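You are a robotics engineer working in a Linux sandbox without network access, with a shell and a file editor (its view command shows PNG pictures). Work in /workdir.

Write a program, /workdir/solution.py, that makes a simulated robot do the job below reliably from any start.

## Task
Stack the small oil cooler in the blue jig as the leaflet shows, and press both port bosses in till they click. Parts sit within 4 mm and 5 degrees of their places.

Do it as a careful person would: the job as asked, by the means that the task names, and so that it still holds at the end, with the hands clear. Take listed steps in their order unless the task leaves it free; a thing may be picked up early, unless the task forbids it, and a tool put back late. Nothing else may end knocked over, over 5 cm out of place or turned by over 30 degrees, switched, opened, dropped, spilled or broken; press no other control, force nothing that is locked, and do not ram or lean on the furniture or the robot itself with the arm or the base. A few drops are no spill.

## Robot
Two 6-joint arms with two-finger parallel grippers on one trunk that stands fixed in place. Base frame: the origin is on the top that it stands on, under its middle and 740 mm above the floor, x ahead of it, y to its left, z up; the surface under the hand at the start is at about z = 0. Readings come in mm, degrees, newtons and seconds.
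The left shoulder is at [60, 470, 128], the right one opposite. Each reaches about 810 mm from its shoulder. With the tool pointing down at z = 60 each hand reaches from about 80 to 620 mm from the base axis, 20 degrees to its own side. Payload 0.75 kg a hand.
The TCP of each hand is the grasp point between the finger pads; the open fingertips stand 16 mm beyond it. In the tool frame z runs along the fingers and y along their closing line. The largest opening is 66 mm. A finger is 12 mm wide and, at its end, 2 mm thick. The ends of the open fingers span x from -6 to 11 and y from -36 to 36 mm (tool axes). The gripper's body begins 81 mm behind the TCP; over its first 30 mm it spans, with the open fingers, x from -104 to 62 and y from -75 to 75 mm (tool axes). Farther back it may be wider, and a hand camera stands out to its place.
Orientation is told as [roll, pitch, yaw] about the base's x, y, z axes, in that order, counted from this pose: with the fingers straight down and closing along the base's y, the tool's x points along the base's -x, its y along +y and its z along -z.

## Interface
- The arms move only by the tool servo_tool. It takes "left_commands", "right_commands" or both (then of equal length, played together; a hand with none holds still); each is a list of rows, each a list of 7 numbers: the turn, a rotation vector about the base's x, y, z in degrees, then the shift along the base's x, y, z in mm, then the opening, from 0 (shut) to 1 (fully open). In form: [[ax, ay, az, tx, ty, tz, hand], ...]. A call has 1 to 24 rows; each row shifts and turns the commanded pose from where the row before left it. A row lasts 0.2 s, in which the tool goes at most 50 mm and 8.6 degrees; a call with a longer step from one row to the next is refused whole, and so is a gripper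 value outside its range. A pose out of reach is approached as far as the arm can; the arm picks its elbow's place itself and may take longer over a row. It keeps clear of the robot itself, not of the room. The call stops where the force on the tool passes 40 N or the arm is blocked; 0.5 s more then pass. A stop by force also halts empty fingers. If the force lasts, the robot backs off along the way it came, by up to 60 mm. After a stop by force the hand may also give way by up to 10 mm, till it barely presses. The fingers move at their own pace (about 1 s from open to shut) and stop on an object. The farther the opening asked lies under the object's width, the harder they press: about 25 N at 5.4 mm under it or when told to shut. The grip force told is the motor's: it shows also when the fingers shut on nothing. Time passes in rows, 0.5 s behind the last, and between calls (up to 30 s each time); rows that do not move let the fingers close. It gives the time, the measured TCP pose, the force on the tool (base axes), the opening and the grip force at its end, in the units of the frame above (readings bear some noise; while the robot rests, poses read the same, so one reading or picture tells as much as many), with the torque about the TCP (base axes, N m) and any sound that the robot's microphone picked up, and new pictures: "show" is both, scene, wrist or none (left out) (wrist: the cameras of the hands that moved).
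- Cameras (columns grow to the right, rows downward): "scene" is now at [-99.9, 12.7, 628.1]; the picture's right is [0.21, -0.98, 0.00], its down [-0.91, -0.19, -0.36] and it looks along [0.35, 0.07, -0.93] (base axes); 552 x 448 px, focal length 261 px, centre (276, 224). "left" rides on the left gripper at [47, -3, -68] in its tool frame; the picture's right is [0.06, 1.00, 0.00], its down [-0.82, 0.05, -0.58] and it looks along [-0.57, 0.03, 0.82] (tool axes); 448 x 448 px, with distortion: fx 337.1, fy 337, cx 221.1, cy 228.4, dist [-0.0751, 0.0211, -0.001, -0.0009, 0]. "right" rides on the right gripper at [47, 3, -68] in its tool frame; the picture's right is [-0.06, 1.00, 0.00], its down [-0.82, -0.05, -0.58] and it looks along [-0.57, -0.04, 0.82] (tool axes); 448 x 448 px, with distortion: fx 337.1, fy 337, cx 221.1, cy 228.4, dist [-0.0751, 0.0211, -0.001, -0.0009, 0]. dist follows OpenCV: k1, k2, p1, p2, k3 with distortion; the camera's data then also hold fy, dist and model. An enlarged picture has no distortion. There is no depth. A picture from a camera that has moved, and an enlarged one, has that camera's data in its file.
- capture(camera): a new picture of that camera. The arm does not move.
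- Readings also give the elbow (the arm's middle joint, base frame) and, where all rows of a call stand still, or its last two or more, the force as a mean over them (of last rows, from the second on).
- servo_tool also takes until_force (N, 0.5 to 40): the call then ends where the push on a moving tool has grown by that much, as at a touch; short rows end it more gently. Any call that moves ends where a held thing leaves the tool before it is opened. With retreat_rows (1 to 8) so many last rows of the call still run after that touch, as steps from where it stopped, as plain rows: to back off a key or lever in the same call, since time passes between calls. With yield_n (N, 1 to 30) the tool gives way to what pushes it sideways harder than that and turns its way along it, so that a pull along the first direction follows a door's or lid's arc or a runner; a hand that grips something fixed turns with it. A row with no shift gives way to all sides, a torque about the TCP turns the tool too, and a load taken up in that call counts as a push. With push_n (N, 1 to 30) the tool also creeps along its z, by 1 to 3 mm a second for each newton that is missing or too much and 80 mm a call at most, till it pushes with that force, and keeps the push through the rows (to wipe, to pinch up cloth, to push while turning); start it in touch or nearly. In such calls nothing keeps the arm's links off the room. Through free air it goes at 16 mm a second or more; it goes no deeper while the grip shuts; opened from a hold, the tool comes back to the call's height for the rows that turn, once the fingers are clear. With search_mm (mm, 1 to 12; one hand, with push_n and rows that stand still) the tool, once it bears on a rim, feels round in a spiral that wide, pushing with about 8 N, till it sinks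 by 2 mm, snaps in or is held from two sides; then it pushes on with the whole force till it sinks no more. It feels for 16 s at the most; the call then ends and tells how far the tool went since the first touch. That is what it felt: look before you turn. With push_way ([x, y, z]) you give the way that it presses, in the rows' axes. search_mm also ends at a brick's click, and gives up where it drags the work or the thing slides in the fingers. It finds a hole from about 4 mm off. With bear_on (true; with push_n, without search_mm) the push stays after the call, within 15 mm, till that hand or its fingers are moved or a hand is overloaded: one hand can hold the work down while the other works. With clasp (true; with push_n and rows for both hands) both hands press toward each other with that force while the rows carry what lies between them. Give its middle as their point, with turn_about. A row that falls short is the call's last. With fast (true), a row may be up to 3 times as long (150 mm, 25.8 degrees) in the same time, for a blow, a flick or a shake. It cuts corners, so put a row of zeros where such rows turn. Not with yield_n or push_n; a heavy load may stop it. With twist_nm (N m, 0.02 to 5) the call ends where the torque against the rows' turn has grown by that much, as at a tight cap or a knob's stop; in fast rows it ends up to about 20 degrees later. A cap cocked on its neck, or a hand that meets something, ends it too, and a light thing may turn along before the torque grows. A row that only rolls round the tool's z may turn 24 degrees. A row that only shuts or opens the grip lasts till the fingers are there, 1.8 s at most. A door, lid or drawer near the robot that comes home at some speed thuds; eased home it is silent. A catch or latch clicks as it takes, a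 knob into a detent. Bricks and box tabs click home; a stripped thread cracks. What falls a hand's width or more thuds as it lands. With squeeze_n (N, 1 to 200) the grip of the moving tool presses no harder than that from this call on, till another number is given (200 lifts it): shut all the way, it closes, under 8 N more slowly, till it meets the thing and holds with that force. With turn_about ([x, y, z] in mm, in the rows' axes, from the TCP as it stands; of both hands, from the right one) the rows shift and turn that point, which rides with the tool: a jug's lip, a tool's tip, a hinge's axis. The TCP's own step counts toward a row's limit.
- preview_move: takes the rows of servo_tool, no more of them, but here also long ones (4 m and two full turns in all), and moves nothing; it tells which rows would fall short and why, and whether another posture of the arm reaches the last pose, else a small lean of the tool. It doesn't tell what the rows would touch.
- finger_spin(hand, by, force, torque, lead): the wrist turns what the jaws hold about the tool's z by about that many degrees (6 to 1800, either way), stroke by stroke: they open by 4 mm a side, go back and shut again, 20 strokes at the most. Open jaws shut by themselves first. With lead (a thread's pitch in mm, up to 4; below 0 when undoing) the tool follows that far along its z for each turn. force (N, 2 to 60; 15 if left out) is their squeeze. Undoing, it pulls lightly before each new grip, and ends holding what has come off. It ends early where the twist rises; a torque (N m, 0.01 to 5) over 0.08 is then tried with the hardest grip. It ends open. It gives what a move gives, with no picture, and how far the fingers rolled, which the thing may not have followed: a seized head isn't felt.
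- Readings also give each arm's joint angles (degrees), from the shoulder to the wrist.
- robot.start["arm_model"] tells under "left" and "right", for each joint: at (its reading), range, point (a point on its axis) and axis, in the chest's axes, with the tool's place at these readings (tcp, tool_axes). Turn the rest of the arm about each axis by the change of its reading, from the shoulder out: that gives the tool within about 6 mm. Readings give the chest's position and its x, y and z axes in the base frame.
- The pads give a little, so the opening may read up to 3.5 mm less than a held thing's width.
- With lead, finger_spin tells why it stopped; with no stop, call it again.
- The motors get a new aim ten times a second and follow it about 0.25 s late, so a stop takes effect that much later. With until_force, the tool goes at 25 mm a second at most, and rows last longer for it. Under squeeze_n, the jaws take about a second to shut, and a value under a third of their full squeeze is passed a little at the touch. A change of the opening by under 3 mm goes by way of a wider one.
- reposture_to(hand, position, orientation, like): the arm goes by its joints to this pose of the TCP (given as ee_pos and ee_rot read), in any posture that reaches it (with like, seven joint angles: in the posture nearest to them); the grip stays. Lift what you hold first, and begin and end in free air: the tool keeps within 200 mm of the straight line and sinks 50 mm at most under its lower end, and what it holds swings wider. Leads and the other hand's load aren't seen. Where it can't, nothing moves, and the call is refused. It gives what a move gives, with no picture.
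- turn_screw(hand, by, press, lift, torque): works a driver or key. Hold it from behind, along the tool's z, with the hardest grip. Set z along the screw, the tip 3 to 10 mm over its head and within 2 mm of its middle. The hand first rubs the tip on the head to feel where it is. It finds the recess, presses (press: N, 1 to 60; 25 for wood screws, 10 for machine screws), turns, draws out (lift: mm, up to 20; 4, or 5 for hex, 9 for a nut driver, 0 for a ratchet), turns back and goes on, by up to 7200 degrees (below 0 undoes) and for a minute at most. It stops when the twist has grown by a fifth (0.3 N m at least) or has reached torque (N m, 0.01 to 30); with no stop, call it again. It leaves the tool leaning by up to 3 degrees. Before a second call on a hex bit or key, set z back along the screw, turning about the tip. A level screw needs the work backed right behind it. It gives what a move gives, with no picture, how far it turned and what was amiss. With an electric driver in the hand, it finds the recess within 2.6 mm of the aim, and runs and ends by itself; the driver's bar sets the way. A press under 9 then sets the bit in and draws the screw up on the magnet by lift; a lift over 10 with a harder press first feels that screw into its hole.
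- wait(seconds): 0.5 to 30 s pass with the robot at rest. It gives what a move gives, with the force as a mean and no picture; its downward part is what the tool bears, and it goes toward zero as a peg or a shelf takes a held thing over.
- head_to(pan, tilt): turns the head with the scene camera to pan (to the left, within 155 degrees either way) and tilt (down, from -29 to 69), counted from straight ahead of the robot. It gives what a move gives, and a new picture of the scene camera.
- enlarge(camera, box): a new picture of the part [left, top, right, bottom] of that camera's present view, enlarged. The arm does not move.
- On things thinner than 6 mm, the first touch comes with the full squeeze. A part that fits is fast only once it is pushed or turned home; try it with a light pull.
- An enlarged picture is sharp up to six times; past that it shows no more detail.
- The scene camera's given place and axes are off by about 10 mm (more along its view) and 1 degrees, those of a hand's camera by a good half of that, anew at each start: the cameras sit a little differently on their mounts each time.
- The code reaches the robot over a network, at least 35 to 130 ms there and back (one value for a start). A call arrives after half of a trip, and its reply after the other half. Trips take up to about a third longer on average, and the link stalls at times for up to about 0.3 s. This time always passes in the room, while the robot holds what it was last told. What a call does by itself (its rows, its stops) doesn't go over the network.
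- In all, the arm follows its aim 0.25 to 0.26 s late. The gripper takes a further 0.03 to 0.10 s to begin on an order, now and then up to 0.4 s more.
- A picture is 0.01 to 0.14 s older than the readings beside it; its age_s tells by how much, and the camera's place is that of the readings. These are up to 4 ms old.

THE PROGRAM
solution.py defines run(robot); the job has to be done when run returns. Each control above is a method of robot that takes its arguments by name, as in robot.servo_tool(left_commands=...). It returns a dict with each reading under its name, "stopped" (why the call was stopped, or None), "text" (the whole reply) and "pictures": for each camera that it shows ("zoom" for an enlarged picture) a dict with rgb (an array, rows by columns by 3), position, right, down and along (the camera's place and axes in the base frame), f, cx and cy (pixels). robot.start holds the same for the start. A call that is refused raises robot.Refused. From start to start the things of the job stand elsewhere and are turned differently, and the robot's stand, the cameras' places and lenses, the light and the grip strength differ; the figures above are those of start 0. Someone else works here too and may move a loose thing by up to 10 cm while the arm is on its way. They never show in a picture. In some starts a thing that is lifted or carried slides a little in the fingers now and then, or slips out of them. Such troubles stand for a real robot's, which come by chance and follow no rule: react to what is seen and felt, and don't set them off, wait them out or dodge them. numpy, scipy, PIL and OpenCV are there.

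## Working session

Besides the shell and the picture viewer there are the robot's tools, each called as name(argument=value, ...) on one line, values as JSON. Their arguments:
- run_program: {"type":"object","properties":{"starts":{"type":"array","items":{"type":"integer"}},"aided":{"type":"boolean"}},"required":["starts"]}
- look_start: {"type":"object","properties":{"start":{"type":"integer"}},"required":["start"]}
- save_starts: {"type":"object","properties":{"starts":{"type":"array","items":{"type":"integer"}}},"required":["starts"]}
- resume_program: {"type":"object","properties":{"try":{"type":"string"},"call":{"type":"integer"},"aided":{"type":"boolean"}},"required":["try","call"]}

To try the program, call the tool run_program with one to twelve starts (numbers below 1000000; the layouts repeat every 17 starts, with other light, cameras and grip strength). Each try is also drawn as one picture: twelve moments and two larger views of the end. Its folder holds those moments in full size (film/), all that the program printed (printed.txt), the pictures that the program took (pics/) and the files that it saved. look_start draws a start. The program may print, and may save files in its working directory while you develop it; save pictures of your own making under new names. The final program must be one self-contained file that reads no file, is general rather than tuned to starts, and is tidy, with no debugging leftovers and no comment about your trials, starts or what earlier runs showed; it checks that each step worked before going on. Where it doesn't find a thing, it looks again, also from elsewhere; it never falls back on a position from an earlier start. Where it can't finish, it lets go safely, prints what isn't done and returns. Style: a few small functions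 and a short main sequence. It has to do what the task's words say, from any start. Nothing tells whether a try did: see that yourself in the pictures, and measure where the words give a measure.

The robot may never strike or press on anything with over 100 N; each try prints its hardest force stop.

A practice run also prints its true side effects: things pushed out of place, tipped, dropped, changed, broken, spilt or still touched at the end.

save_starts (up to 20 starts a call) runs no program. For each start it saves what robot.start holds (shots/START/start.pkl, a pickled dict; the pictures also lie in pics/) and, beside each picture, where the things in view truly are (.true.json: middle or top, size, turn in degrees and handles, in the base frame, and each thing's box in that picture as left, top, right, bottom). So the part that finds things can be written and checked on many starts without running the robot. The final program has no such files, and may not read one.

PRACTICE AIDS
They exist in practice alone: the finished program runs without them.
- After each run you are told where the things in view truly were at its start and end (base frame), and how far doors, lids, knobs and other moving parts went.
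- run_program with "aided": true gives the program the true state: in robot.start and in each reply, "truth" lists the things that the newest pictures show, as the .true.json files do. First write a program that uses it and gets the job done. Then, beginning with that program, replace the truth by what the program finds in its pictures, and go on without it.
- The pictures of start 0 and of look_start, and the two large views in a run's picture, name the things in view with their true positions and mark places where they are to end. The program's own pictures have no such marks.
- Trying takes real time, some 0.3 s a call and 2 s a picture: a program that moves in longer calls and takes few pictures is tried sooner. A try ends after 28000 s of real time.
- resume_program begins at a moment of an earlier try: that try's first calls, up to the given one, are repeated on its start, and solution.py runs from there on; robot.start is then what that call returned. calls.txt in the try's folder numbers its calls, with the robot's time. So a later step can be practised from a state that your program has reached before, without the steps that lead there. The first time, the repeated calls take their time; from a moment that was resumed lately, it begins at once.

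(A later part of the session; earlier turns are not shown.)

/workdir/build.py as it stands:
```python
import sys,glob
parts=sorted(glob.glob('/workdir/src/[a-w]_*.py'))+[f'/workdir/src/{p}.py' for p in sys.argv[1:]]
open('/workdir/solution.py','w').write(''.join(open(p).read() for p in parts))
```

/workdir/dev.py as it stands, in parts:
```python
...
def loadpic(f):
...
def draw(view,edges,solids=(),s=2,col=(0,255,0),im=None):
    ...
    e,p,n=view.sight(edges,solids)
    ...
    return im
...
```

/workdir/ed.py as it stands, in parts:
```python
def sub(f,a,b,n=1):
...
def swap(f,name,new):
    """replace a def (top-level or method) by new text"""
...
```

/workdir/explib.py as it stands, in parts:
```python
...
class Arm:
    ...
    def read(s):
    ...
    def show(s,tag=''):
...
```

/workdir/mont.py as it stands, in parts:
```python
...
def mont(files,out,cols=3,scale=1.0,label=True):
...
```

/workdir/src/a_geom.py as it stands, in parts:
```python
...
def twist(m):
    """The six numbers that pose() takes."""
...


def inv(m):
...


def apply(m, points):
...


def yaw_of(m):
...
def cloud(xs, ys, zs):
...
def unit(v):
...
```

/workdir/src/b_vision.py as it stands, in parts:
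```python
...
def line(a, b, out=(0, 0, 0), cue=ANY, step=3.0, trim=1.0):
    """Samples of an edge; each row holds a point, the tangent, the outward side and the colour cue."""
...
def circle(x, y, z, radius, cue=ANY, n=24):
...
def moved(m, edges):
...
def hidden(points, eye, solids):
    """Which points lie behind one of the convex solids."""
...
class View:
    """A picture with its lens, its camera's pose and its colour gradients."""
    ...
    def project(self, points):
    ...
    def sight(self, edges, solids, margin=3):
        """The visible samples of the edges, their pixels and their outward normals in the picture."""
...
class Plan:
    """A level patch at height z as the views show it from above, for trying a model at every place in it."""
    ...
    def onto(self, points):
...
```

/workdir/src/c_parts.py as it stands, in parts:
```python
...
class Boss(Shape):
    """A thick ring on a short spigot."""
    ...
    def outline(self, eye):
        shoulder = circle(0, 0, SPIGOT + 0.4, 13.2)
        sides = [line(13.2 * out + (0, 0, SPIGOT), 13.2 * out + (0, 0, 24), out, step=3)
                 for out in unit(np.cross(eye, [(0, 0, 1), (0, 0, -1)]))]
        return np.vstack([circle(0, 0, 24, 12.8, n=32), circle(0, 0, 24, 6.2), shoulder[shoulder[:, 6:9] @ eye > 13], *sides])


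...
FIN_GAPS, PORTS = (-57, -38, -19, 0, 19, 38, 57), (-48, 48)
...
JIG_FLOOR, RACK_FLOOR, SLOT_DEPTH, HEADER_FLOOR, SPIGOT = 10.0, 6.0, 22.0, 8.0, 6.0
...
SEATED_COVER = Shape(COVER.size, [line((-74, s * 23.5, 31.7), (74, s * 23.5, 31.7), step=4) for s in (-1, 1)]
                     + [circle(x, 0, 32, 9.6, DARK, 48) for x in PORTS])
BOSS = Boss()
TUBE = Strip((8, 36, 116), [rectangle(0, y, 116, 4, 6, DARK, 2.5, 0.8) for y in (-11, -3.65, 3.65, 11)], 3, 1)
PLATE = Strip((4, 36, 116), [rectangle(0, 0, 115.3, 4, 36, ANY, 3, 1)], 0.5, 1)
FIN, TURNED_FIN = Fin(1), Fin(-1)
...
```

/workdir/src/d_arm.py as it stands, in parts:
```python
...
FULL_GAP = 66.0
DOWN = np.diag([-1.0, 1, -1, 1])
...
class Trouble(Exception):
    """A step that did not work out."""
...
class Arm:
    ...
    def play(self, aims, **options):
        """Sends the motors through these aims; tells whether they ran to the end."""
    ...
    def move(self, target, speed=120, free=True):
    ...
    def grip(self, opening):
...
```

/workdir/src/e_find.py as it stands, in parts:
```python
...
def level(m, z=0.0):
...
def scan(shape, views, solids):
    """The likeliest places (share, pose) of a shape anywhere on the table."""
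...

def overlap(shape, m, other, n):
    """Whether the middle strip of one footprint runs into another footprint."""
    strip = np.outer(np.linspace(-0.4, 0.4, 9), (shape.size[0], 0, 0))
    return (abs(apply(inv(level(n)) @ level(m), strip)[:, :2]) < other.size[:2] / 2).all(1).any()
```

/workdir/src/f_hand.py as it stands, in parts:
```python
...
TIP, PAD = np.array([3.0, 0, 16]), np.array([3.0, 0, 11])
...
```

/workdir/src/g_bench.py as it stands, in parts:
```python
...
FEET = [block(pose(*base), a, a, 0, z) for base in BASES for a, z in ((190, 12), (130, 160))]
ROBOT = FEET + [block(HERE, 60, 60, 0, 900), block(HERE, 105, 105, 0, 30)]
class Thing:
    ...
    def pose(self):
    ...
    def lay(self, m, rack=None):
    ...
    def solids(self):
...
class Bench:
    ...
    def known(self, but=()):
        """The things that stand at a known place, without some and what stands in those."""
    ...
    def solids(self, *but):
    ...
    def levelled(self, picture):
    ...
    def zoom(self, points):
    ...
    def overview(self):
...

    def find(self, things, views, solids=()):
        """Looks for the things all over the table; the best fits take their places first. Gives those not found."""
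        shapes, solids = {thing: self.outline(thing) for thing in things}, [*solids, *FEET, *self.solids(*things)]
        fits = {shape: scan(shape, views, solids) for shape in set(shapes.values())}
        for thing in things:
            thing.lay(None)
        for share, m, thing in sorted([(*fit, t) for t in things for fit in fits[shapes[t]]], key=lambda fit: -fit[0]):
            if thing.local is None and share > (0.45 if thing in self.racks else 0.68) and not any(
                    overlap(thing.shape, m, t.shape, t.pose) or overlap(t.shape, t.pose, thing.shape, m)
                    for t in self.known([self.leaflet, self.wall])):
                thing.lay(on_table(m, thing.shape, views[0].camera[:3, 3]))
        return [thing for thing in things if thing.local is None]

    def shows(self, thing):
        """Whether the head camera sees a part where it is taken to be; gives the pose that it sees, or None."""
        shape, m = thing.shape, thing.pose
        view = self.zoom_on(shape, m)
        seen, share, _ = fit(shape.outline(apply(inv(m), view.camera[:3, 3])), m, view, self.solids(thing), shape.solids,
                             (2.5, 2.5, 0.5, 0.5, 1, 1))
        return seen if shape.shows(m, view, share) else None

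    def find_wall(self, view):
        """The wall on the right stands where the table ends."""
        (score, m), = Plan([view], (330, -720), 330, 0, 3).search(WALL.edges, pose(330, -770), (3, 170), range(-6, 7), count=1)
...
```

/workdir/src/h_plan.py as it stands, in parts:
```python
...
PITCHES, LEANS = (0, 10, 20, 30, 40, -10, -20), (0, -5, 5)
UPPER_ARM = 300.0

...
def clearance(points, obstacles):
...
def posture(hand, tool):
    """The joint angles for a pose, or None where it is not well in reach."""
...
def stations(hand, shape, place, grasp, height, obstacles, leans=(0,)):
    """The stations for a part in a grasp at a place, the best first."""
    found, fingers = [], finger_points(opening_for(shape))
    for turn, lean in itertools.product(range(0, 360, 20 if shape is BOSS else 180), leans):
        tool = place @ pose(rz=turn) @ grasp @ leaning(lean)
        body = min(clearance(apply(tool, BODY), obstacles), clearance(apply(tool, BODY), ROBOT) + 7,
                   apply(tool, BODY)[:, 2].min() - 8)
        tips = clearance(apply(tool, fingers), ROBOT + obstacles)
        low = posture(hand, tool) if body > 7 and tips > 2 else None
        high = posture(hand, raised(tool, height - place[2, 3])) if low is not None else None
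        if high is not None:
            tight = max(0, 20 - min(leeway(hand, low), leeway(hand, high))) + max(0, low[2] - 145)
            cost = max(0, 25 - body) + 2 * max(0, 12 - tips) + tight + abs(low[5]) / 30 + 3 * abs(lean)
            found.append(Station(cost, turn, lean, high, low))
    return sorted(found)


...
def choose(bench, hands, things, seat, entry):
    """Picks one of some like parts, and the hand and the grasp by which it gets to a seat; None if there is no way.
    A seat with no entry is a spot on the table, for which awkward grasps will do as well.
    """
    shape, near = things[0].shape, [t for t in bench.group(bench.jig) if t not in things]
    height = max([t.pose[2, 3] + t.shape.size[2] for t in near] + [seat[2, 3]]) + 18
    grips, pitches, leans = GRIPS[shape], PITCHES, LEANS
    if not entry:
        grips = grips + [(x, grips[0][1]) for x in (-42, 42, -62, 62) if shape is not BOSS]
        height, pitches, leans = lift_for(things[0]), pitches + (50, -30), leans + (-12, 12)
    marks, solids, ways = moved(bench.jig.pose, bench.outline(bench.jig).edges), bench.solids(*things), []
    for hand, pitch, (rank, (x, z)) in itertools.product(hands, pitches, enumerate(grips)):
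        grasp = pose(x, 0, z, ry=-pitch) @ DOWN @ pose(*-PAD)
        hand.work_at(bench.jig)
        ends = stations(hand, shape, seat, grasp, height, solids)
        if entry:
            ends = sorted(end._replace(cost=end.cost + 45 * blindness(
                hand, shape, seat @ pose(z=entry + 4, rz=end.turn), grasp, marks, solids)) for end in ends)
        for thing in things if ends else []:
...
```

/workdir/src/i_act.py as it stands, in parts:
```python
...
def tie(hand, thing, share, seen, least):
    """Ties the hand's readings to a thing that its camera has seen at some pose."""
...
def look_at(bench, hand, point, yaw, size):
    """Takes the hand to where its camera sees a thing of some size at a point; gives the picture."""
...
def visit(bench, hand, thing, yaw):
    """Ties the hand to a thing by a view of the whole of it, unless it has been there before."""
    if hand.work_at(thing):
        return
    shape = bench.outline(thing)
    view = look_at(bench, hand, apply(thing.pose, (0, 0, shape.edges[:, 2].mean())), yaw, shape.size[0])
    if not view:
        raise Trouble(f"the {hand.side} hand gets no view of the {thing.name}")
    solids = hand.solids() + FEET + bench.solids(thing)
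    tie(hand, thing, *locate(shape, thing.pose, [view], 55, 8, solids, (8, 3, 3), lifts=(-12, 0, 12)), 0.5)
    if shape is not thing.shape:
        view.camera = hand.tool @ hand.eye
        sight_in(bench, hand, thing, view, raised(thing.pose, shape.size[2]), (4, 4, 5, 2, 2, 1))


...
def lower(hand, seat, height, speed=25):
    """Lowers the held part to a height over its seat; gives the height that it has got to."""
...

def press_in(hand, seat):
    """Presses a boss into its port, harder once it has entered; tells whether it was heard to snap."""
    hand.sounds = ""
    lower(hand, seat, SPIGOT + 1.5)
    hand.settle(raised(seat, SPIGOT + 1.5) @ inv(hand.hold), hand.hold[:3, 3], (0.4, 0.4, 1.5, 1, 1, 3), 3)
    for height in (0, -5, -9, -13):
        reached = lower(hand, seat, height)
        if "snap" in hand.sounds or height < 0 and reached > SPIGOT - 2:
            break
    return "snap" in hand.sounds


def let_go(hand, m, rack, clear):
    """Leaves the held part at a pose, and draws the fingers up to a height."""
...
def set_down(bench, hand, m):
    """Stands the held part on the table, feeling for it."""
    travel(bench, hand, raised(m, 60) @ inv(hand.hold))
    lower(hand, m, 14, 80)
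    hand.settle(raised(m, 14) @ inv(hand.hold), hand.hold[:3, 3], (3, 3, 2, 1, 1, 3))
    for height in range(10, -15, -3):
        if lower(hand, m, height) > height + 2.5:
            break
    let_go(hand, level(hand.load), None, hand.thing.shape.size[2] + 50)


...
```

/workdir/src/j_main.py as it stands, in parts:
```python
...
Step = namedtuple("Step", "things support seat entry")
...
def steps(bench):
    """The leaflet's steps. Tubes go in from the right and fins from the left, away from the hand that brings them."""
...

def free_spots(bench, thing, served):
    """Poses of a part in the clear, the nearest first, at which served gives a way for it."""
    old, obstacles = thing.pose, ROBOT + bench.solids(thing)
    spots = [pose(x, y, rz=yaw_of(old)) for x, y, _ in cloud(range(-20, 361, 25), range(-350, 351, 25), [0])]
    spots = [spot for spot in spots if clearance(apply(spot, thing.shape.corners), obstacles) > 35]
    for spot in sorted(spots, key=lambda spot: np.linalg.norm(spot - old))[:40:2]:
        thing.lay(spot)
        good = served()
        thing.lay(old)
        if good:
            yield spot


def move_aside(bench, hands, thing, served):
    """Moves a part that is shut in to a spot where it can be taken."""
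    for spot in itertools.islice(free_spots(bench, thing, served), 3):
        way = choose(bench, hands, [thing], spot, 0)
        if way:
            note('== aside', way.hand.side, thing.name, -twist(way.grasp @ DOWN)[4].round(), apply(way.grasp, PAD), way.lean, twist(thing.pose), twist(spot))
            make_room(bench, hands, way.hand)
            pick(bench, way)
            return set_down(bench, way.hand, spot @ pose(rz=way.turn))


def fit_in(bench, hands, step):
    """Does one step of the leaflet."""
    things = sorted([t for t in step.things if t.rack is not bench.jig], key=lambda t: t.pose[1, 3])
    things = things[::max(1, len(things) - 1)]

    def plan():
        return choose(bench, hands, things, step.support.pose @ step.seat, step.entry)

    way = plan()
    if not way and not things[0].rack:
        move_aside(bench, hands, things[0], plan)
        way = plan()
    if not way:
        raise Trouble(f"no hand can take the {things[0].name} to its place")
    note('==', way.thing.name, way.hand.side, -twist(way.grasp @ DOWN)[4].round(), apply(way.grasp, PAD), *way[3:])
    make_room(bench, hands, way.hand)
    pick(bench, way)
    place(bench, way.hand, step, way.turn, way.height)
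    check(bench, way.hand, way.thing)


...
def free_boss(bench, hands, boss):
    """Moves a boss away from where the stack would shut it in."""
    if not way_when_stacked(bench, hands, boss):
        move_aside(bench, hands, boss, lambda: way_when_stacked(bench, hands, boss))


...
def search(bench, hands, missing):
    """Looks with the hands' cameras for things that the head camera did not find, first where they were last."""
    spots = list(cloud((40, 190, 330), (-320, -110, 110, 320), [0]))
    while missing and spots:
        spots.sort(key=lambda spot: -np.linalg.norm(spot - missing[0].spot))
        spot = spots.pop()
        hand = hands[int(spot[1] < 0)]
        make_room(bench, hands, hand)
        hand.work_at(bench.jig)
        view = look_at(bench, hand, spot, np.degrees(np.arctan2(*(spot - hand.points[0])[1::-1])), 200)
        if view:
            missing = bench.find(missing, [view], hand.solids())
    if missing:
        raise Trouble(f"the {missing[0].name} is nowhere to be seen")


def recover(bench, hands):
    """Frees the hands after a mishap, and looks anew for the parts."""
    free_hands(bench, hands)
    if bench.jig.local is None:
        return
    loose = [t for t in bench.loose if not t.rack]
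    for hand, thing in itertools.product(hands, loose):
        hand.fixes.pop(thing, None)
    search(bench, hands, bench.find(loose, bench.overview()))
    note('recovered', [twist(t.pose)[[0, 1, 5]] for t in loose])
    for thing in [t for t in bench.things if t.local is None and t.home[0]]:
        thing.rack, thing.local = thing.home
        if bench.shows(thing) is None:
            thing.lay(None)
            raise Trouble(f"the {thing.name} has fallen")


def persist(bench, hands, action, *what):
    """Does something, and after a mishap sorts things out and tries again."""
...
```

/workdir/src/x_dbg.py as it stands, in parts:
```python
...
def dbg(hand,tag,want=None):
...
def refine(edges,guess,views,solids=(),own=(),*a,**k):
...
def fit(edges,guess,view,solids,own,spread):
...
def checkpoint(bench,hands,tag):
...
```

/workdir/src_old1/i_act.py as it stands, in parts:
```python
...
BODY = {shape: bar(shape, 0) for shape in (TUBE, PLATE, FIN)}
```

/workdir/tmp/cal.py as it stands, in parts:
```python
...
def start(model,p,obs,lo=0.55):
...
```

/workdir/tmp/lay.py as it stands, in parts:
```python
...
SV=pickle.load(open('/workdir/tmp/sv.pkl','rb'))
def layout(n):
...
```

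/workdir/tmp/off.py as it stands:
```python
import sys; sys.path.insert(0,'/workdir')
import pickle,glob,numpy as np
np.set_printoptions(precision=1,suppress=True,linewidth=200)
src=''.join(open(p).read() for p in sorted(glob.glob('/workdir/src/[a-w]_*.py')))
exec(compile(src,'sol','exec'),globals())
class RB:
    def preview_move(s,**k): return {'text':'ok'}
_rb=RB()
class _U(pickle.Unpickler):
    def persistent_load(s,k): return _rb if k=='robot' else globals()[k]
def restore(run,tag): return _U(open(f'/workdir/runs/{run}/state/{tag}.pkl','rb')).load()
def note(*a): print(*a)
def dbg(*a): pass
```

```bash
cd /workdir; rm -rf src_old4; cp -r src src_old4; cat > tmp/e.py <<'EOF'
from ed import *
sub('c_parts.py','''        shoulder = circle(0, 0, SPIGOT + 0.4, 13.2)
        sides = [line(13.2 * out + (0, 0, SPIGOT), 13.2 * out + (0, 0, 24), out, step=3)
                 for out in unit(np.cross(eye, [(0, 0, 1), (0, 0, -1)]))]
        return np.vstack([circle(0, 0, 24, 12.8, n=32), circle(0, 0, 24, 6.2), shoulder[shoulder[:, 6:9] @ eye > 13], *sides])
''','''        shoulder, sides = circle(0, 0, SPIGOT + 0.4, 13.2), unit(np.cross(eye, [(0, 0, 1), (0, 0, -1)]))
        edges = [circle(0, 0, 24, 12.8, n=32), circle(0, 0, 24, 6.2), shoulder[shoulder[:, 6:9] @ eye > 13]]
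        edges += [line(13.2 * out + (0, 0, SPIGOT), 13.2 * out + (0, 0, 24), out) for out in sides]
        if eye[2] < 0.6 * np.hypot(*eye[:2]):
            spigot = circle(0, 0, 0.3, 8.9)
            edges += [line(9.2 * out, 9.2 * out + (0, 0, SPIGOT), out, step=1.5) for out in sides]
            edges += [spigot[(spigot[:, 6:9] @ eye > 0) | (eye[2] < 0)]]
        return np.vstack(edges)
''')
sub('c_parts.py','''BOSS = Boss()
''','''BOSS = Boss()
TIPPED = pose(z=13.2, ry=90) @ pose(z=-15)      # a boss that lies on its side
''')
sub('e_find.py','''def overlap(''','''def is_tipped(m):
    return m[2, 2] < 0.5


def locate_tipped(views, middle, span, solids, turns=range(0, 360, 12)):
    """The best fit (share, pose) of a boss that lies on its side within span of a point."""
    plan, own = Plan(views, middle, span + 35, 13, 1.0, solids), [s @ inv(TIPPED) for s in BOSS.solids]

    def outline(m):
        return moved(TIPPED, BOSS.outline(apply(inv(m @ TIPPED), plan.eye)))

    starts = [plan.search(outline(m), m, span, [0], own, 1)[0] for m in (pose(*middle[:2], rz=turn) for turn in turns)]
    m, share, _ = max((refine(outline(m), m, views, solids, own, (4, 4, 6, 0.5, 0.5, 8))
                       for _, m in sorted(starts, key=lambda start: -start[0])[:6]), key=lambda found: found[1])
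    return share, m @ TIPPED


def overlap(''')
EOF
PYTHONPATH=. python3 tmp/e.py; cat > tmp/ly.py <<'EOF'
exec(open('/workdir/tmp/off.py').read())
from dev import loadpic,draw
from mont import mont
import time
ims=[]
for run,ck,files,spot in (('028_start1',19,['929_zoom','935_left','939_left','943_left'],(87,340)),('028_start13',18,['743_zoom','749_left','753_left','727_left'],(-56,128))):
    b,hands=restore(run,ck)
    for f in files:
        p=loadpic(f'runs/{run}/pics/{f}.png')
        if 'zoom' in f: v=b.levelled(p)
        else: v=View(p)
        t=time.time(); boss=b.bosses[1]
        res=[locate_tipped([v],np.array(spot)+d[:2],35,FEET+b.solids(boss)) for d in cloud((-70,0,70),(-70,0,70),[0])]
        res.sort(key=lambda r:-r[0]); share,m=res[0]
        print(run,f,np.round([r[0] for r in res],2)*100,m[:3,3],yaw_of(m@inv(TIPPED)),round(time.time()-t,1))
        im=draw(v,moved(m,BOSS.outline(apply(inv(m),v.camera[:3,3]))),[s@inv(m) for s in BOSS.solids],6)
        c=np.int32(v.project(apply(m,(0,0,12)))*6).clip(200,None); ims.append(im[c[1]-200:c[1]+200,c[0]-200:c[0]+200])
mont([i for i in ims if i.size],'tmp/a.png',4,0.8)
EOF
python3 tmp/ly.py
```

```text
028_start1 929_zoom [78. 40. 40. 40. 34. 29. 28. 28. 22.] [ 82.05 328.53  13.82] 163.83524689058427 0.7
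028_start1 935_left [73. 73. 51. 48. 43. 35. 30. 28. 26.] [ 86.66 303.41  10.58] 166.69449726699477 0.7
028_start1 939_left [60. 53. 51. 48. 41. 31. 10.  9.  0.] [104.74 309.13  16.35] 163.34751275560245 0.7
028_start1 943_left [12.  9.  0.  0.  0.  0.  0.  0.  0.] [173.9  233.25  13.79] 7.215044869481692 0.5
028_start13 743_zoom [86. 80. 80. 74. 74. 72. 59. 43. 39.] [-112.84   80.18   13.12] -0.9613254719940686 0.7
028_start13 749_left [61. 58. 58. 42. 27. 26. 22. 19. 16.] [-71.93 116.35   5.77] 98.49085258104613 0.8
028_start13 753_left [77. 64. 48. 46. 45. 45. 39. 39. 38.] [-74.84 106.24  17.88] 103.2567610748474 0.8
028_start13 727_left [59. 58. 51. 49. 44. 41. 30. 30. 24.] [21.67 82.59 14.03] 56.85573830376243 0.8
```

View /workdir/tmp/a.png

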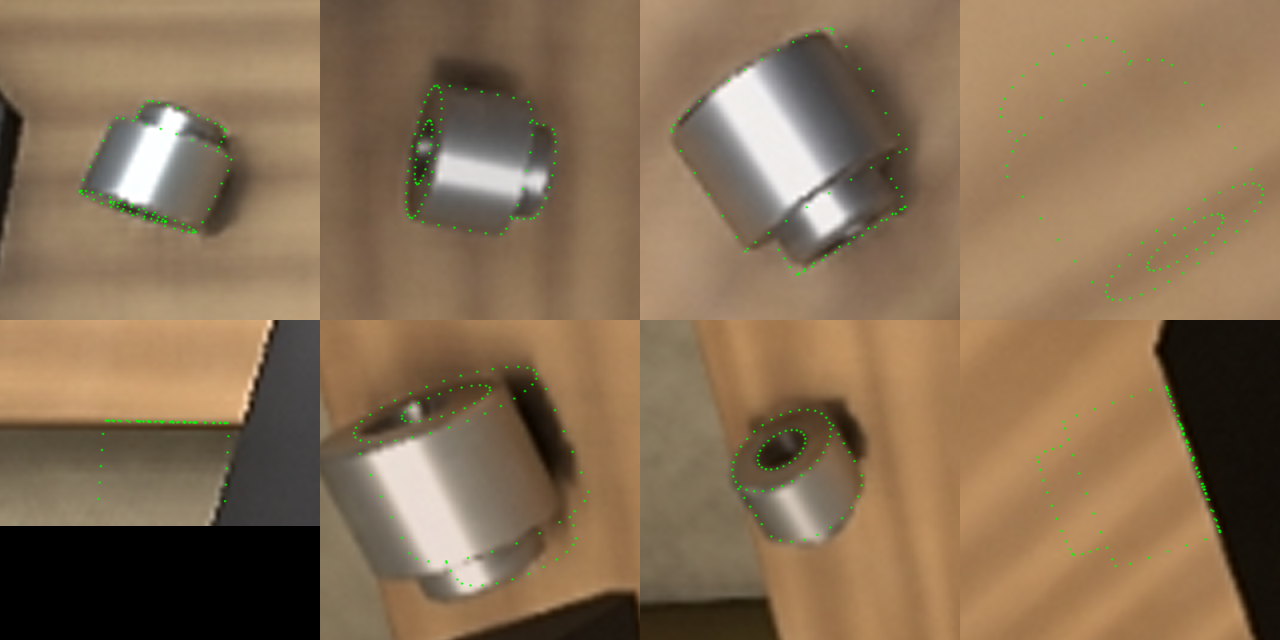

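```bash
cd /workdir; cat > tmp/e.py <<'EOF'
from ed import *
sub('e_find.py','''        return moved(TIPPED, BOSS.outline(apply(inv(m @ TIPPED), plan.eye)))
''','''        """Thinned out where the samples crowd in the picture."""
        edges = moved(TIPPED, BOSS.outline(apply(inv(m @ TIPPED), plan.eye)))
        edges = edges[~hidden(edges[:, :3], apply(inv(m), plan.eye), own)]
        flat = plan.onto(apply(m, edges[:, :3]))
        kept = []
        for i, point in enumerate(flat):
            if (np.linalg.norm(flat[kept] - point, axis=1) > 1.6).all():
                kept.append(i)
        return edges[kept]
''')
EOF
PYTHONPATH=. python3 tmp/e.py; python3 tmp/ly.py
```

```text
028_start1 929_zoom [82. 42. 40. 37. 36. 35. 33. 31. 30.] [ 82.14 328.94  13.52] 164.34600092232444 0.9
028_start1 935_left [82. 81. 45. 39. 33. 33. 31. 31. 30.] [ 86.74 303.43  10.54] 167.30863580077497 0.9
028_start1 939_left [69. 50. 34. 28. 27. 24. 13. 12.  0.] [103.69 308.35  10.63] 166.51174319705774 0.9
028_start1 943_left [14. 10.  0.  0.  0.  0.  0.  0.  0.] [173.66 233.27  13.13] 6.96916731715347 0.7
028_start13 743_zoom [81. 68. 67. 60. 59. 50. 44. 41. 34.] [-64.6  141.3   14.32] 101.77972557732238 0.8
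028_start13 749_left [75. 57. 53. 44. 33. 27. 25. 23. 18.] [-74.02 117.23  12.  ] 101.55794964681762 0.9
028_start13 753_left [77. 61. 50. 43. 43. 42. 41. 39. 38.] [-75.23 104.83  16.82] 103.72671772918959 0.9
028_start13 727_left [54. 48. 48. 39. 36. 33. 30. 28. 23.] [47.06 31.78 13.48] -139.00755478874638 1.2
```

View /workdir/tmp/a.png

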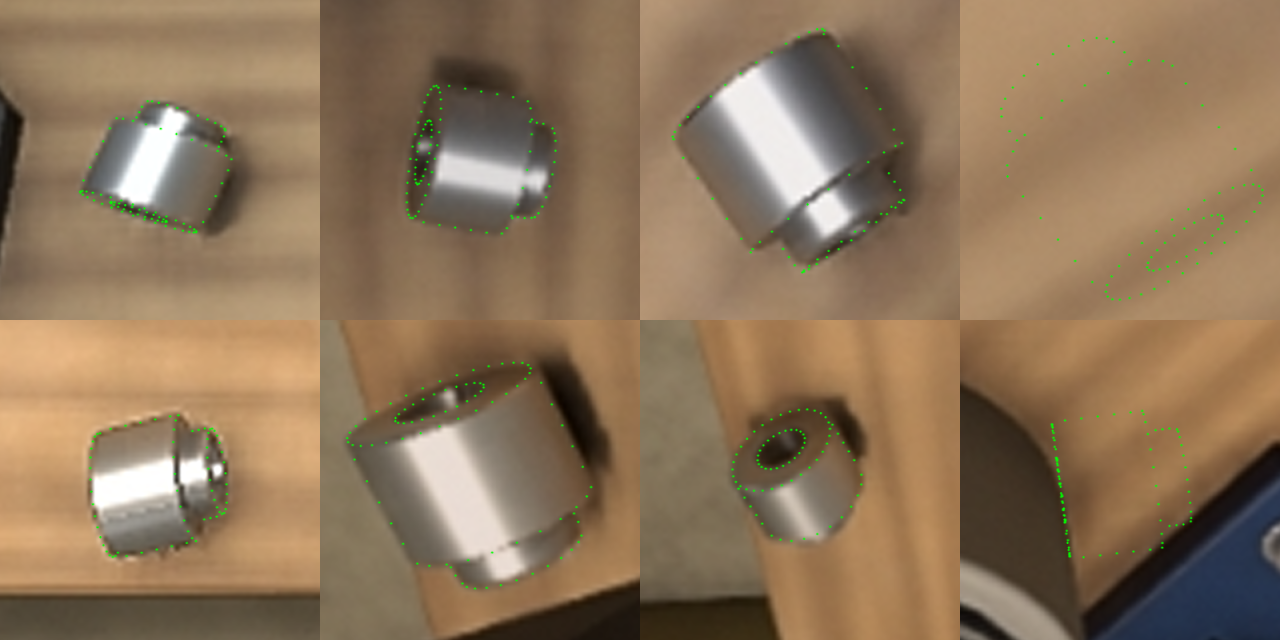

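```bash
cd /workdir; cat > tmp/e.py <<'EOF'
from ed import *
swap('e_find.py','locate_tipped','''
def thinned(edges, flat):
    """Leaves out the samples that crowd on others where they show."""
    kept = []
    for i, point in enumerate(flat):
        if (np.linalg.norm(flat[kept] - point, axis=1) > 1.6).all():
            kept.append(i)
    return edges[kept]


def locate_tipped(views, middle, solids, turns=range(0, 360, 12)):
    """The best fit (share, level pose under it) of a boss that lies on its side within 35 mm of a point."""
    plan, own = Plan(views, middle, 70, 13, 1.0, solids), [s @ inv(TIPPED) for s in BOSS.solids]

    def outline(m):
        edges = moved(TIPPED, BOSS.outline(apply(inv(m @ TIPPED), plan.eye)))
        edges = edges[~hidden(edges[:, :3], apply(inv(m), plan.eye), own)]
        return thinned(edges, plan.onto(apply(m, edges[:, :3])))

    starts = [plan.search(outline(m), m, 35, [0], own, 1)[0] for m in (pose(*middle[:2], rz=turn) for turn in turns)]
    m, share, _ = max((refine(outline(m), m, views, solids, own, (4, 4, 6, 0.5, 0.5, 8))
                       for _, m in sorted(starts, key=lambda start: -start[0])[:6]), key=lambda found: found[1])
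    return share * len(views[0].sight(moved(m, outline(m)), solids)[0]) / len(outline(m)), m
''')
swap('g_bench.py','find','''
    def find(self, things, views, solids=()):
        """Looks for the things all over the table; the best fits take their places first. Gives those not found."""
        shapes, solids = {thing: self.outline(thing) for thing in things}, [*solids, *FEET, *self.solids(*things)]
        fits, eye = {shape: scan(shape, views, solids) for shape in set(shapes.values())}, views[0].camera[:3, 3]
        for thing in things:
            thing.lay(None)
        for share, m, thing in sorted([(*fit, t) for t in things for fit in fits[shapes[t]]],
                                      key=lambda fit: (-fit[0], np.linalg.norm(fit[1][:3, 3] - fit[2].spot))):
            if thing.local is None and share > (0.45 if thing in self.racks else 0.68) and not any(
                    overlap(thing.shape, m, t.shape, t.pose) or overlap(t.shape, t.pose, thing.shape, m)
                    for t in self.known([self.leaflet, self.wall])):
                thing.lay(on_table(m, thing.shape.edges[:, 2].mean(), eye))
        return [thing for thing in things if thing.local is None]

    def find_tipped(self, boss, view, solids=()):
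        """Looks for a boss on its side around where it was last."""
        share, m = max((locate_tipped([view], boss.spot + shift, [*solids, *ROBOT, *self.solids()])
                        for shift in cloud((-70, 0, 70), (-70, 0, 70), [0])), key=lambda fit: fit[0])
        note('tipped', share, twist(m))
        if share > 0.66:
            boss.lay(on_table(m, 13.2, view.camera[:3, 3]) @ TIPPED)
''')
swap('g_bench.py','on_table','''
def on_table(m, z, eye):
    """Slides a fitted pose along the line of sight to its point at height z, down onto the table."""
    point = apply(m, (0, 0, z))
    return pose(*(eye + (point - eye) * (z - eye[2]) / (point[2] - eye[2]))[:2], rz=yaw_of(m))
''')
sub('h_plan.py','''        low = posture(hand, tool) if body > 7 and tips > 2 else None
''','''        low = posture(hand, tool) if body > 7 and tips > 2 and apply(tool, fingers)[:, 2].min() > 0 else None
''')
sub('h_plan.py','''    marks, solids, ways =''','''        pitches = TIPPED_PITCHES if is_tipped(things[0].pose) else pitches
    marks, solids, ways =''')
sub('h_plan.py','''UPPER_ARM = 300.0''','''TIPPED_PITCHES = -90, -70, -40, -35, 45, 50, 55, 70, 90
UPPER_ARM = 300.0''')
sub('i_act.py','''    shape = bench.outline(thing)
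    view = look_at(bench, hand, apply(thing.pose, (0, 0, shape.edges[:, 2].mean())), yaw, shape.size[0])
    if not view:
        raise Trouble(f"the {hand.side} hand gets no view of the {thing.name}")
    solids = hand.solids() + FEET + bench.solids(thing)
''','''    shape = bench.outline(thing)
    view = look_at(bench, hand, apply(thing.pose, (0, 0, shape.edges[:, 2].mean())), yaw, shape.size[0])
    if not view:
        raise Trouble(f"the {hand.side} hand gets no view of the {thing.name}")
    solids = hand.solids() + FEET + bench.solids(thing)
    if is_tipped(thing.pose):
        middle = apply(thing.pose @ inv(TIPPED), (0, 0, 13.2))
        share, m = locate_tipped([view], middle, solids, [np.degrees(np.arctan2(*thing.pose[1::-1, 2]))])
        return tie(hand, thing, share, pose(*apply(m, (0, 0, 13.2)) - middle) @ thing.pose, 0.55)
''')
sub('i_act.py','''    let_go(hand, level(hand.load), None, hand.thing.shape.size[2] + 50)
''','''    let_go(hand, pose(*(hand.load - m)[:2, 3]) @ m, None, hand.thing.shape.size[2] + 50)
''')
swap('j_main.py','free_spots','''
def free_spots(bench, thing, stances, served):
    """Poses of a part in the clear and in one of some stances, the nearest first, at which served gives a way for it."""
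    old, obstacles = thing.pose, ROBOT + bench.solids(thing)
    shifts = sorted(cloud(range(-20, 361, 25), range(-350, 351, 25), [0]), key=lambda p: np.linalg.norm(p - old[:3, 3]))
    shifts = [p for p in shifts if clearance(apply(stances[0], thing.shape.corners) + p, obstacles) > 35]
    for shift, stance in itertools.product(shifts[:40:2], stances):
        thing.lay(pose(*shift) @ stance)
        good = served()
        thing.lay(old)
        if good:
            yield pose(*shift) @ stance
''')
swap('j_main.py','move_aside','''
def move_aside(bench, hands, thing, served, stances=None):
    """Moves a part to a spot where it can be taken, by default upright; tells whether there was a way."""
    for spot in itertools.islice(free_spots(bench, thing, stances or [pose(rz=yaw_of(thing.pose))], served), 6):
        way = choose(bench, hands, [thing], spot, 0)
        if way:
            note('== aside', way.hand.side, thing.name, -twist(way.grasp @ DOWN)[4].round(), apply(way.grasp, PAD), way.lean, twist(thing.pose), twist(spot))
            make_room(bench, hands, way.hand)
            pick(bench, way)
            set_down(bench, way.hand, spot @ pose(rz=way.turn))
            for hand in hands:
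                hand.fixes.pop(thing, None)
            return True
    return False


def bring_out(bench, hands, thing, served):
    """Stands a part where served gives a way for it; a tipped boss that no hand can tilt to is first turned."""
    def can_stand():
        return choose(bench, hands, [thing], pose(*thing.pose[:2, 3]), 0)

    if not move_aside(bench, hands, thing, served) and is_tipped(thing.pose):
        if move_aside(bench, hands, thing, can_stand, [pose(rz=turn) @ TIPPED for turn in range(0, 360, 45)]):
            move_aside(bench, hands, thing, served)
''')
sub('j_main.py','''        move_aside(bench, hands, things[0], plan)
''','''        bring_out(bench, hands, things[0], plan)
''')
sub('j_main.py','''        move_aside(bench, hands, boss, lambda''','''        bring_out(bench, hands, boss, lambda''')
sub('j_main.py','''            missing = bench.find(missing, [view], hand.solids())
''','''            for boss in set(bench.find(missing, [view], hand.solids())) & set(bench.bosses):
                bench.find_tipped(boss, view, hand.solids())
            missing = [thing for thing in missing if thing.local is None]
''')
sub('j_main.py','''    spots = list(cloud((40, 190, 330), (-320, -110, 110, 320), [0]))
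''','''    spots = [t.spot * (1, 1, 0) for t in missing if t.spot.any()] + list(cloud((40, 190, 330), (-320, -110, 110, 320), [0]))
''')
sub('j_main.py','''    search(bench, hands, bench.find(loose, bench.overview()))
''','''    for boss in set(bench.find(loose, bench.overview())) & set(bench.bosses):
        bench.find_tipped(boss, bench.zoom(boss.spot + cloud((-110, 110), (-110, 110), [0])))
    search(bench, hands, [thing for thing in loose if thing.local is None])
''')
EOF
PYTHONPATH=. python3 tmp/e.py; cat > tmp/mc3.py <<'EOF'
exec(open('/workdir/tmp/lay.py').read())
import time
SV[5]['fins']=pose(275,-296,0,rz=110)
rng=np.random.default_rng(int(sys.argv[1])); N=int(sys.argv[2]); log=[]
def make_room(*a): pass
def pick(b,way): way.hand.thing=way.thing; log.append(f"{way.hand.side[0]}{-twist(way.grasp @ DOWN)[4]:.0f}")
def set_down(b,hand,m): hand.thing.lay(m); log.append(f"{'T' if is_tipped(m) else 'U'}({m[0,3]:.0f},{m[1,3]:.0f})"); hand.thing=None
def note(*a): pass
for n in [int(a) for a in sys.argv[3:]]:
    b,hands=layout(n)
    for step in steps(b):
        things=[t for t in step.things if t.rack is not b.jig]; seat=step.support.pose@step.seat; t=things[0]
        if t.shape is BOSS:
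            old=t.pose
            for _ in range(N):
                a=rng.uniform(0,360); t.lay(pose(*old[:2,3]+rng.normal(0,8,2),rz=a)@TIPPED); log.clear(); t0=time.time()
                plan=lambda: choose(b,hands,[t],seat,step.entry)
                direct=plan()
                if not direct: bring_out(b,hands,t,plan)
                print(n,old[:2,3].round(),round(a),'DIRECT' if direct else '',*log,'ok' if plan() else 'FAIL',round(time.time()-t0),flush=True)
            t.lay(old)
        t.lay(seat,b.jig)
EOF
(timeout 280 python3 tmp/mc3.py 1 2 0 1 2 3 4 5 6 7 > tmp/o1.txt 2>&1 & timeout 280 python3 tmp/mc3.py 2 2 8 9 10 11 12 13 14 15 16 > tmp/o2.txt 2>&1; wait); cat tmp/o1.txt tmp/o2.txt
```

```text
0 [ 24. 116.] 184  l-40 U(55,125) ok 10
0 [ 24. 116.] 342  l-70 T(-10,125) l-40 U(-20,125) ok 39
0 [207. 480.] 298  l55 U(330,350) ok 11
0 [207. 480.] 10  l50 U(155,300) ok 11
1 [196. 180.] 119  l-40 U(180,200) ok 10
1 [196. 180.] 163  l-40 U(180,200) ok 9
1 [ 90. 356.] 73  FAIL 35
1 [ 90. 356.] 101  FAIL 39
2 [-48. 310.] 346  l-40 U(-20,300) ok 10
2 [-48. 310.] 100  l55 U(-20,300) ok 10
2 [252. 121.] 42  l-40 U(255,100) ok 9
2 [252. 121.] 221  l-70 T(269,114) l55 U(280,125) ok 35
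3 [164. 367.] 190  FAIL 38
3 [164. 367.] 231  l-40 U(155,300) ok 10
8 [167. 299.] 94  l55 U(155,275) ok 12
8 [167. 299.] 33  l-40 U(180,300) ok 12
8 [ 84. -37.] 68  FAIL 34
8 [ 84. -37.] 237  r70 T(40,-125) r55 U(30,-125) ok 37
9 [332.  30.] 156  l-90 T(319,14) l-40 U(330,0) ok 30
9 [332.  30.] 228  l-70 T(355,10) l-40 U(355,0) ok 34
9 [329.  98.] 141  l55 U(330,25) ok 26
9 [329.  98.] 184  l-40 U(355,100) ok 10
10 [ 24. 295.] 115  l90 T(15,275) l-40 U(5,275) ok 41
10 [ 24. 295.] 250  l50 U(5,300) ok 10
10 [ 84. 333.] 73  l-90 T(95,325) l50 U(105,325) ok 35
```

```bash
cd /workdir; cat > tmp/e.py <<'EOF'
from ed import *
sub('h_plan.py','''TIPPED_PITCHES = -90, -70, -40, -35, 45, 50, 55, 70, 90''','''TIPPED_PITCHES = -115, -90, -70, -40, -35, 45, 50, 55, 70, 90, 115''')
swap('i_act.py','press_in','''
def press_in(hand, seat):
    """Lets a boss feel its way into its port and presses it home; tells whether it was heard to snap."""
    hand.sounds = ""
    lower(hand, seat, SPIGOT + 2)
    hand.play([hand.aim] * 3, push_n=14, search_mm=3, push_way=[0, 0, -1])
    dbg(hand, 'searched', seat)
    note(hand.reply['text'].replace('\\n', ' | ')[:900])
    return "snap" in hand.sounds
''')
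EOF
PYTHONPATH=. python3 tmp/e.py; cat > src/x_exp.py <<'EOF'

def assemble(bench, hands):
    persist(bench, hands, get_bearings)
    persist(bench, hands, fit_in, Step([bench.header], bench.jig, pose(z=JIG_FLOOR), 14))
    persist(bench, hands, fit_in, Step([bench.cover], bench.header, pose(z=HEADER_FLOOR), 6))
    bench.cover.shape = SEATED_COVER
    for i, x in enumerate(PORTS):
        step = Step(bench.bosses, bench.cover, pose(x, 0, 32 - SPIGOT), SPIGOT)
        checkpoint(bench, hands, i)
        if i == DROP:
            try:
                things = [t for t in step.things if t.rack is not bench.jig]
                way = choose(bench, hands, things, step.support.pose @ step.seat, step.entry); hand = way.hand
                note('== DROP', way.thing.name)
                make_room(bench, hands, hand); pick(bench, way)
                for a in (50, -50, 40, -40):
                    t = hand.tool @ pose(*PAD, ry=a) @ pose(*-PAD)
                    if posture(hand, t) is not None and clearance(apply(t, BODY), ROBOT + bench.solids()) > 10 and apply(t, BODY)[:, 2].min() > 15:
                        hand.move(t); break
                hand.grip(FULL_GAP)
            except Trouble as e: note('!! trouble', e)
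            persist(bench, hands, recover)
        persist(bench, hands, fit_in, step)
    note('ALL DONE')
DROP = 1
EOF
python3 build.py x_exp x_dbg
```

```text
(no output)
```

run_program(starts=[16,1])

```text
start 16: the program ran to its end; ended at 913 s after 943 calls; force stops 0; side effects: none; picture: runs/029_start16/film.png
truly, at the start (base frame, mm): lower tank middle [77.0, 314.0, 15.0], turned -45.0 degrees; flat tube middle [237.0, 316.0, 64.0], turned -95.0 degrees; flat tube middle [234.0, 286.0, 64.0], turned -95.0 degrees; flat tube middle [231.0, 256.0, 64.0], turned -95.0 degrees; flat tube middle [229.0, 226.0, 64.0], turned -95.0 degrees; flat tube middle [226.0, 196.0, 64.0], turned -95.0 degrees; flat tube middle [223.0, 166.0, 64.0], turned -95.0 degrees; side plate middle [239.0, 344.0, 64.0], turned -95.0 degrees; side plate middle [220.0, 134.0, 64.0], turned -95.0 degrees; fin strip middle [304.0, -136.0, 46.0], turned -106.0 degrees; fin strip middle [295.0, -165.0, 46.0], turned -106.0 degrees; fin strip middle [287.0, -194.0, 46.0], turned -106.0 degrees; fin strip middle [278.0, -223.0, 46.0], turned -106.0 degrees; fin strip middle [270.0, -251.0, 46.0], turned -106.0 degrees; fin strip middle [261.0, -280.0, 46.0], turned -106.0 degrees; fin strip middle [253.0, -309.0, 46.0], turned -106.0 degrees
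truly, at the end (base frame, mm): lower tank middle [77.0, 314.0, 15.0], turned -45.0 degrees; flat tube middle [237.0, 316.0, 64.0], turned -95.0 degrees; flat tube middle [234.0, 286.0, 64.0], turned -95.0 degrees; flat tube middle [231.0, 256.0, 64.0], turned -95.0 degrees; flat tube middle [229.0, 226.0, 64.0], turned -95.0 degrees; flat tube middle [226.0, 196.0, 64.0], turned -95.0 degrees; flat tube middle [223.0, 166.0, 64.0], turned -95.0 degrees; side plate middle [239.0, 344.0, 64.0], turned -95.0 degrees; side plate middle [220.0, 134.0, 64.0], turned -95.0 degrees; fin strip middle [304.0, -136.0, 46.0], turned -106.0 degrees; fin strip middle [295.0, -165.0, 46.0], turned -106.0 degrees; fin strip middle [287.0, -194.0, 46.0], turned -106.0 degrees; fin strip middle [278.0, -223.0, 46.0], turned -106.0 degrees; fin strip middle [270.0, -251.0, 46.0], turned -106.0 degrees; fin strip middle [261.0, -280.0, 46.0], turned -106.0 degrees; fin strip middle [253.0, -309.0, 46.0], turned -106.0 degrees
Not finished: the boss 2 is nowhere to be seen. Not in place: lower tank, boss 2, tube 1, tube 2, tube 3, tube 4, tube 5, tube 6, side plate 1, side plate 2, fin strip 1, fin strip 2, fin strip 3, fin strip 4, fin strip 5, fin strip 6, fin strip 7.

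start 1: the program ran to its end; ended at 386 s after 284 calls; force stops 0; side effects: none; picture: runs/029_start1/film.png
truly, at the start (base frame, mm): lower tank middle [185.0, 330.0, 15.0], turned 83.0 degrees; flat tube middle [315.0, 312.0, 64.0], turned -97.0 degrees; flat tube middle [311.0, 282.0, 64.0], turned -97.0 degrees; flat tube middle [308.0, 252.0, 64.0], turned -97.0 degrees; flat tube middle [304.0, 223.0, 64.0], turned -97.0 degrees; flat tube middle [301.0, 193.0, 64.0], turned -97.0 degrees; flat tube middle [298.0, 163.0, 64.0], turned -97.0 degrees; side plate middle [318.0, 340.0, 64.0], turned -97.0 degrees; side plate middle [294.0, 131.0, 64.0], turned -97.0 degrees; fin strip middle [312.0, -209.0, 46.0], turned -92.0 degrees; fin strip middle [311.0, -239.0, 46.0], turned -92.0 degrees; fin strip middle [310.0, -269.0, 46.0], turned -92.0 degrees; fin strip middle [308.0, -299.0, 46.0], turned -92.0 degrees; fin strip middle [307.0, -329.0, 46.0], turned -92.0 degrees; fin strip middle [306.0, -359.0, 46.0], turned -92.0 degrees; fin strip middle [305.0, -389.0, 46.0], turned -92.0 degrees
truly, at the end (base frame, mm): lower tank middle [185.0, 330.0, 15.0], turned 83.0 degrees; flat tube middle [315.0, 312.0, 64.0], turned -97.0 degrees; flat tube middle [311.0, 282.0, 64.0], turned -97.0 degrees; flat tube middle [308.0, 252.0, 64.0], turned -97.0 degrees; flat tube middle [304.0, 223.0, 64.0], turned -97.0 degrees; flat tube middle [301.0, 193.0, 64.0], turned -97.0 degrees; flat tube middle [298.0, 163.0, 64.0], turned -97.0 degrees; side plate middle [318.0, 340.0, 64.0], turned -97.0 degrees; side plate middle [294.0, 131.0, 64.0], turned -97.0 degrees; fin strip middle [312.0, -209.0, 46.0], turned -92.0 degrees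; fin strip middle [311.0, -239.0, 46.0], turned -92.0 degrees; fin strip middle [310.0, -269.0, 46.0], turned -92.0 degrees; fin strip middle [308.0, -299.0, 46.0], turned -92.0 degrees; fin strip middle [307.0, -329.0, 46.0], turned -92.0 degrees; fin strip middle [306.0, -359.0, 46.0], turned -92.0 degrees; fin strip middle [305.0, -389.0, 46.0], turned -92.0 degrees
Not finished: the left hand does not see the boss 2 where it was. Not in place: lower tank, boss 2, tube 1, tube 2, tube 3, tube 4, tube 5, tube 6, side plate 1, side plate 2, fin strip 1, fin strip 2, fin strip 3, fin strip 4, fin strip 5, fin strip 6, fin strip 7.
```

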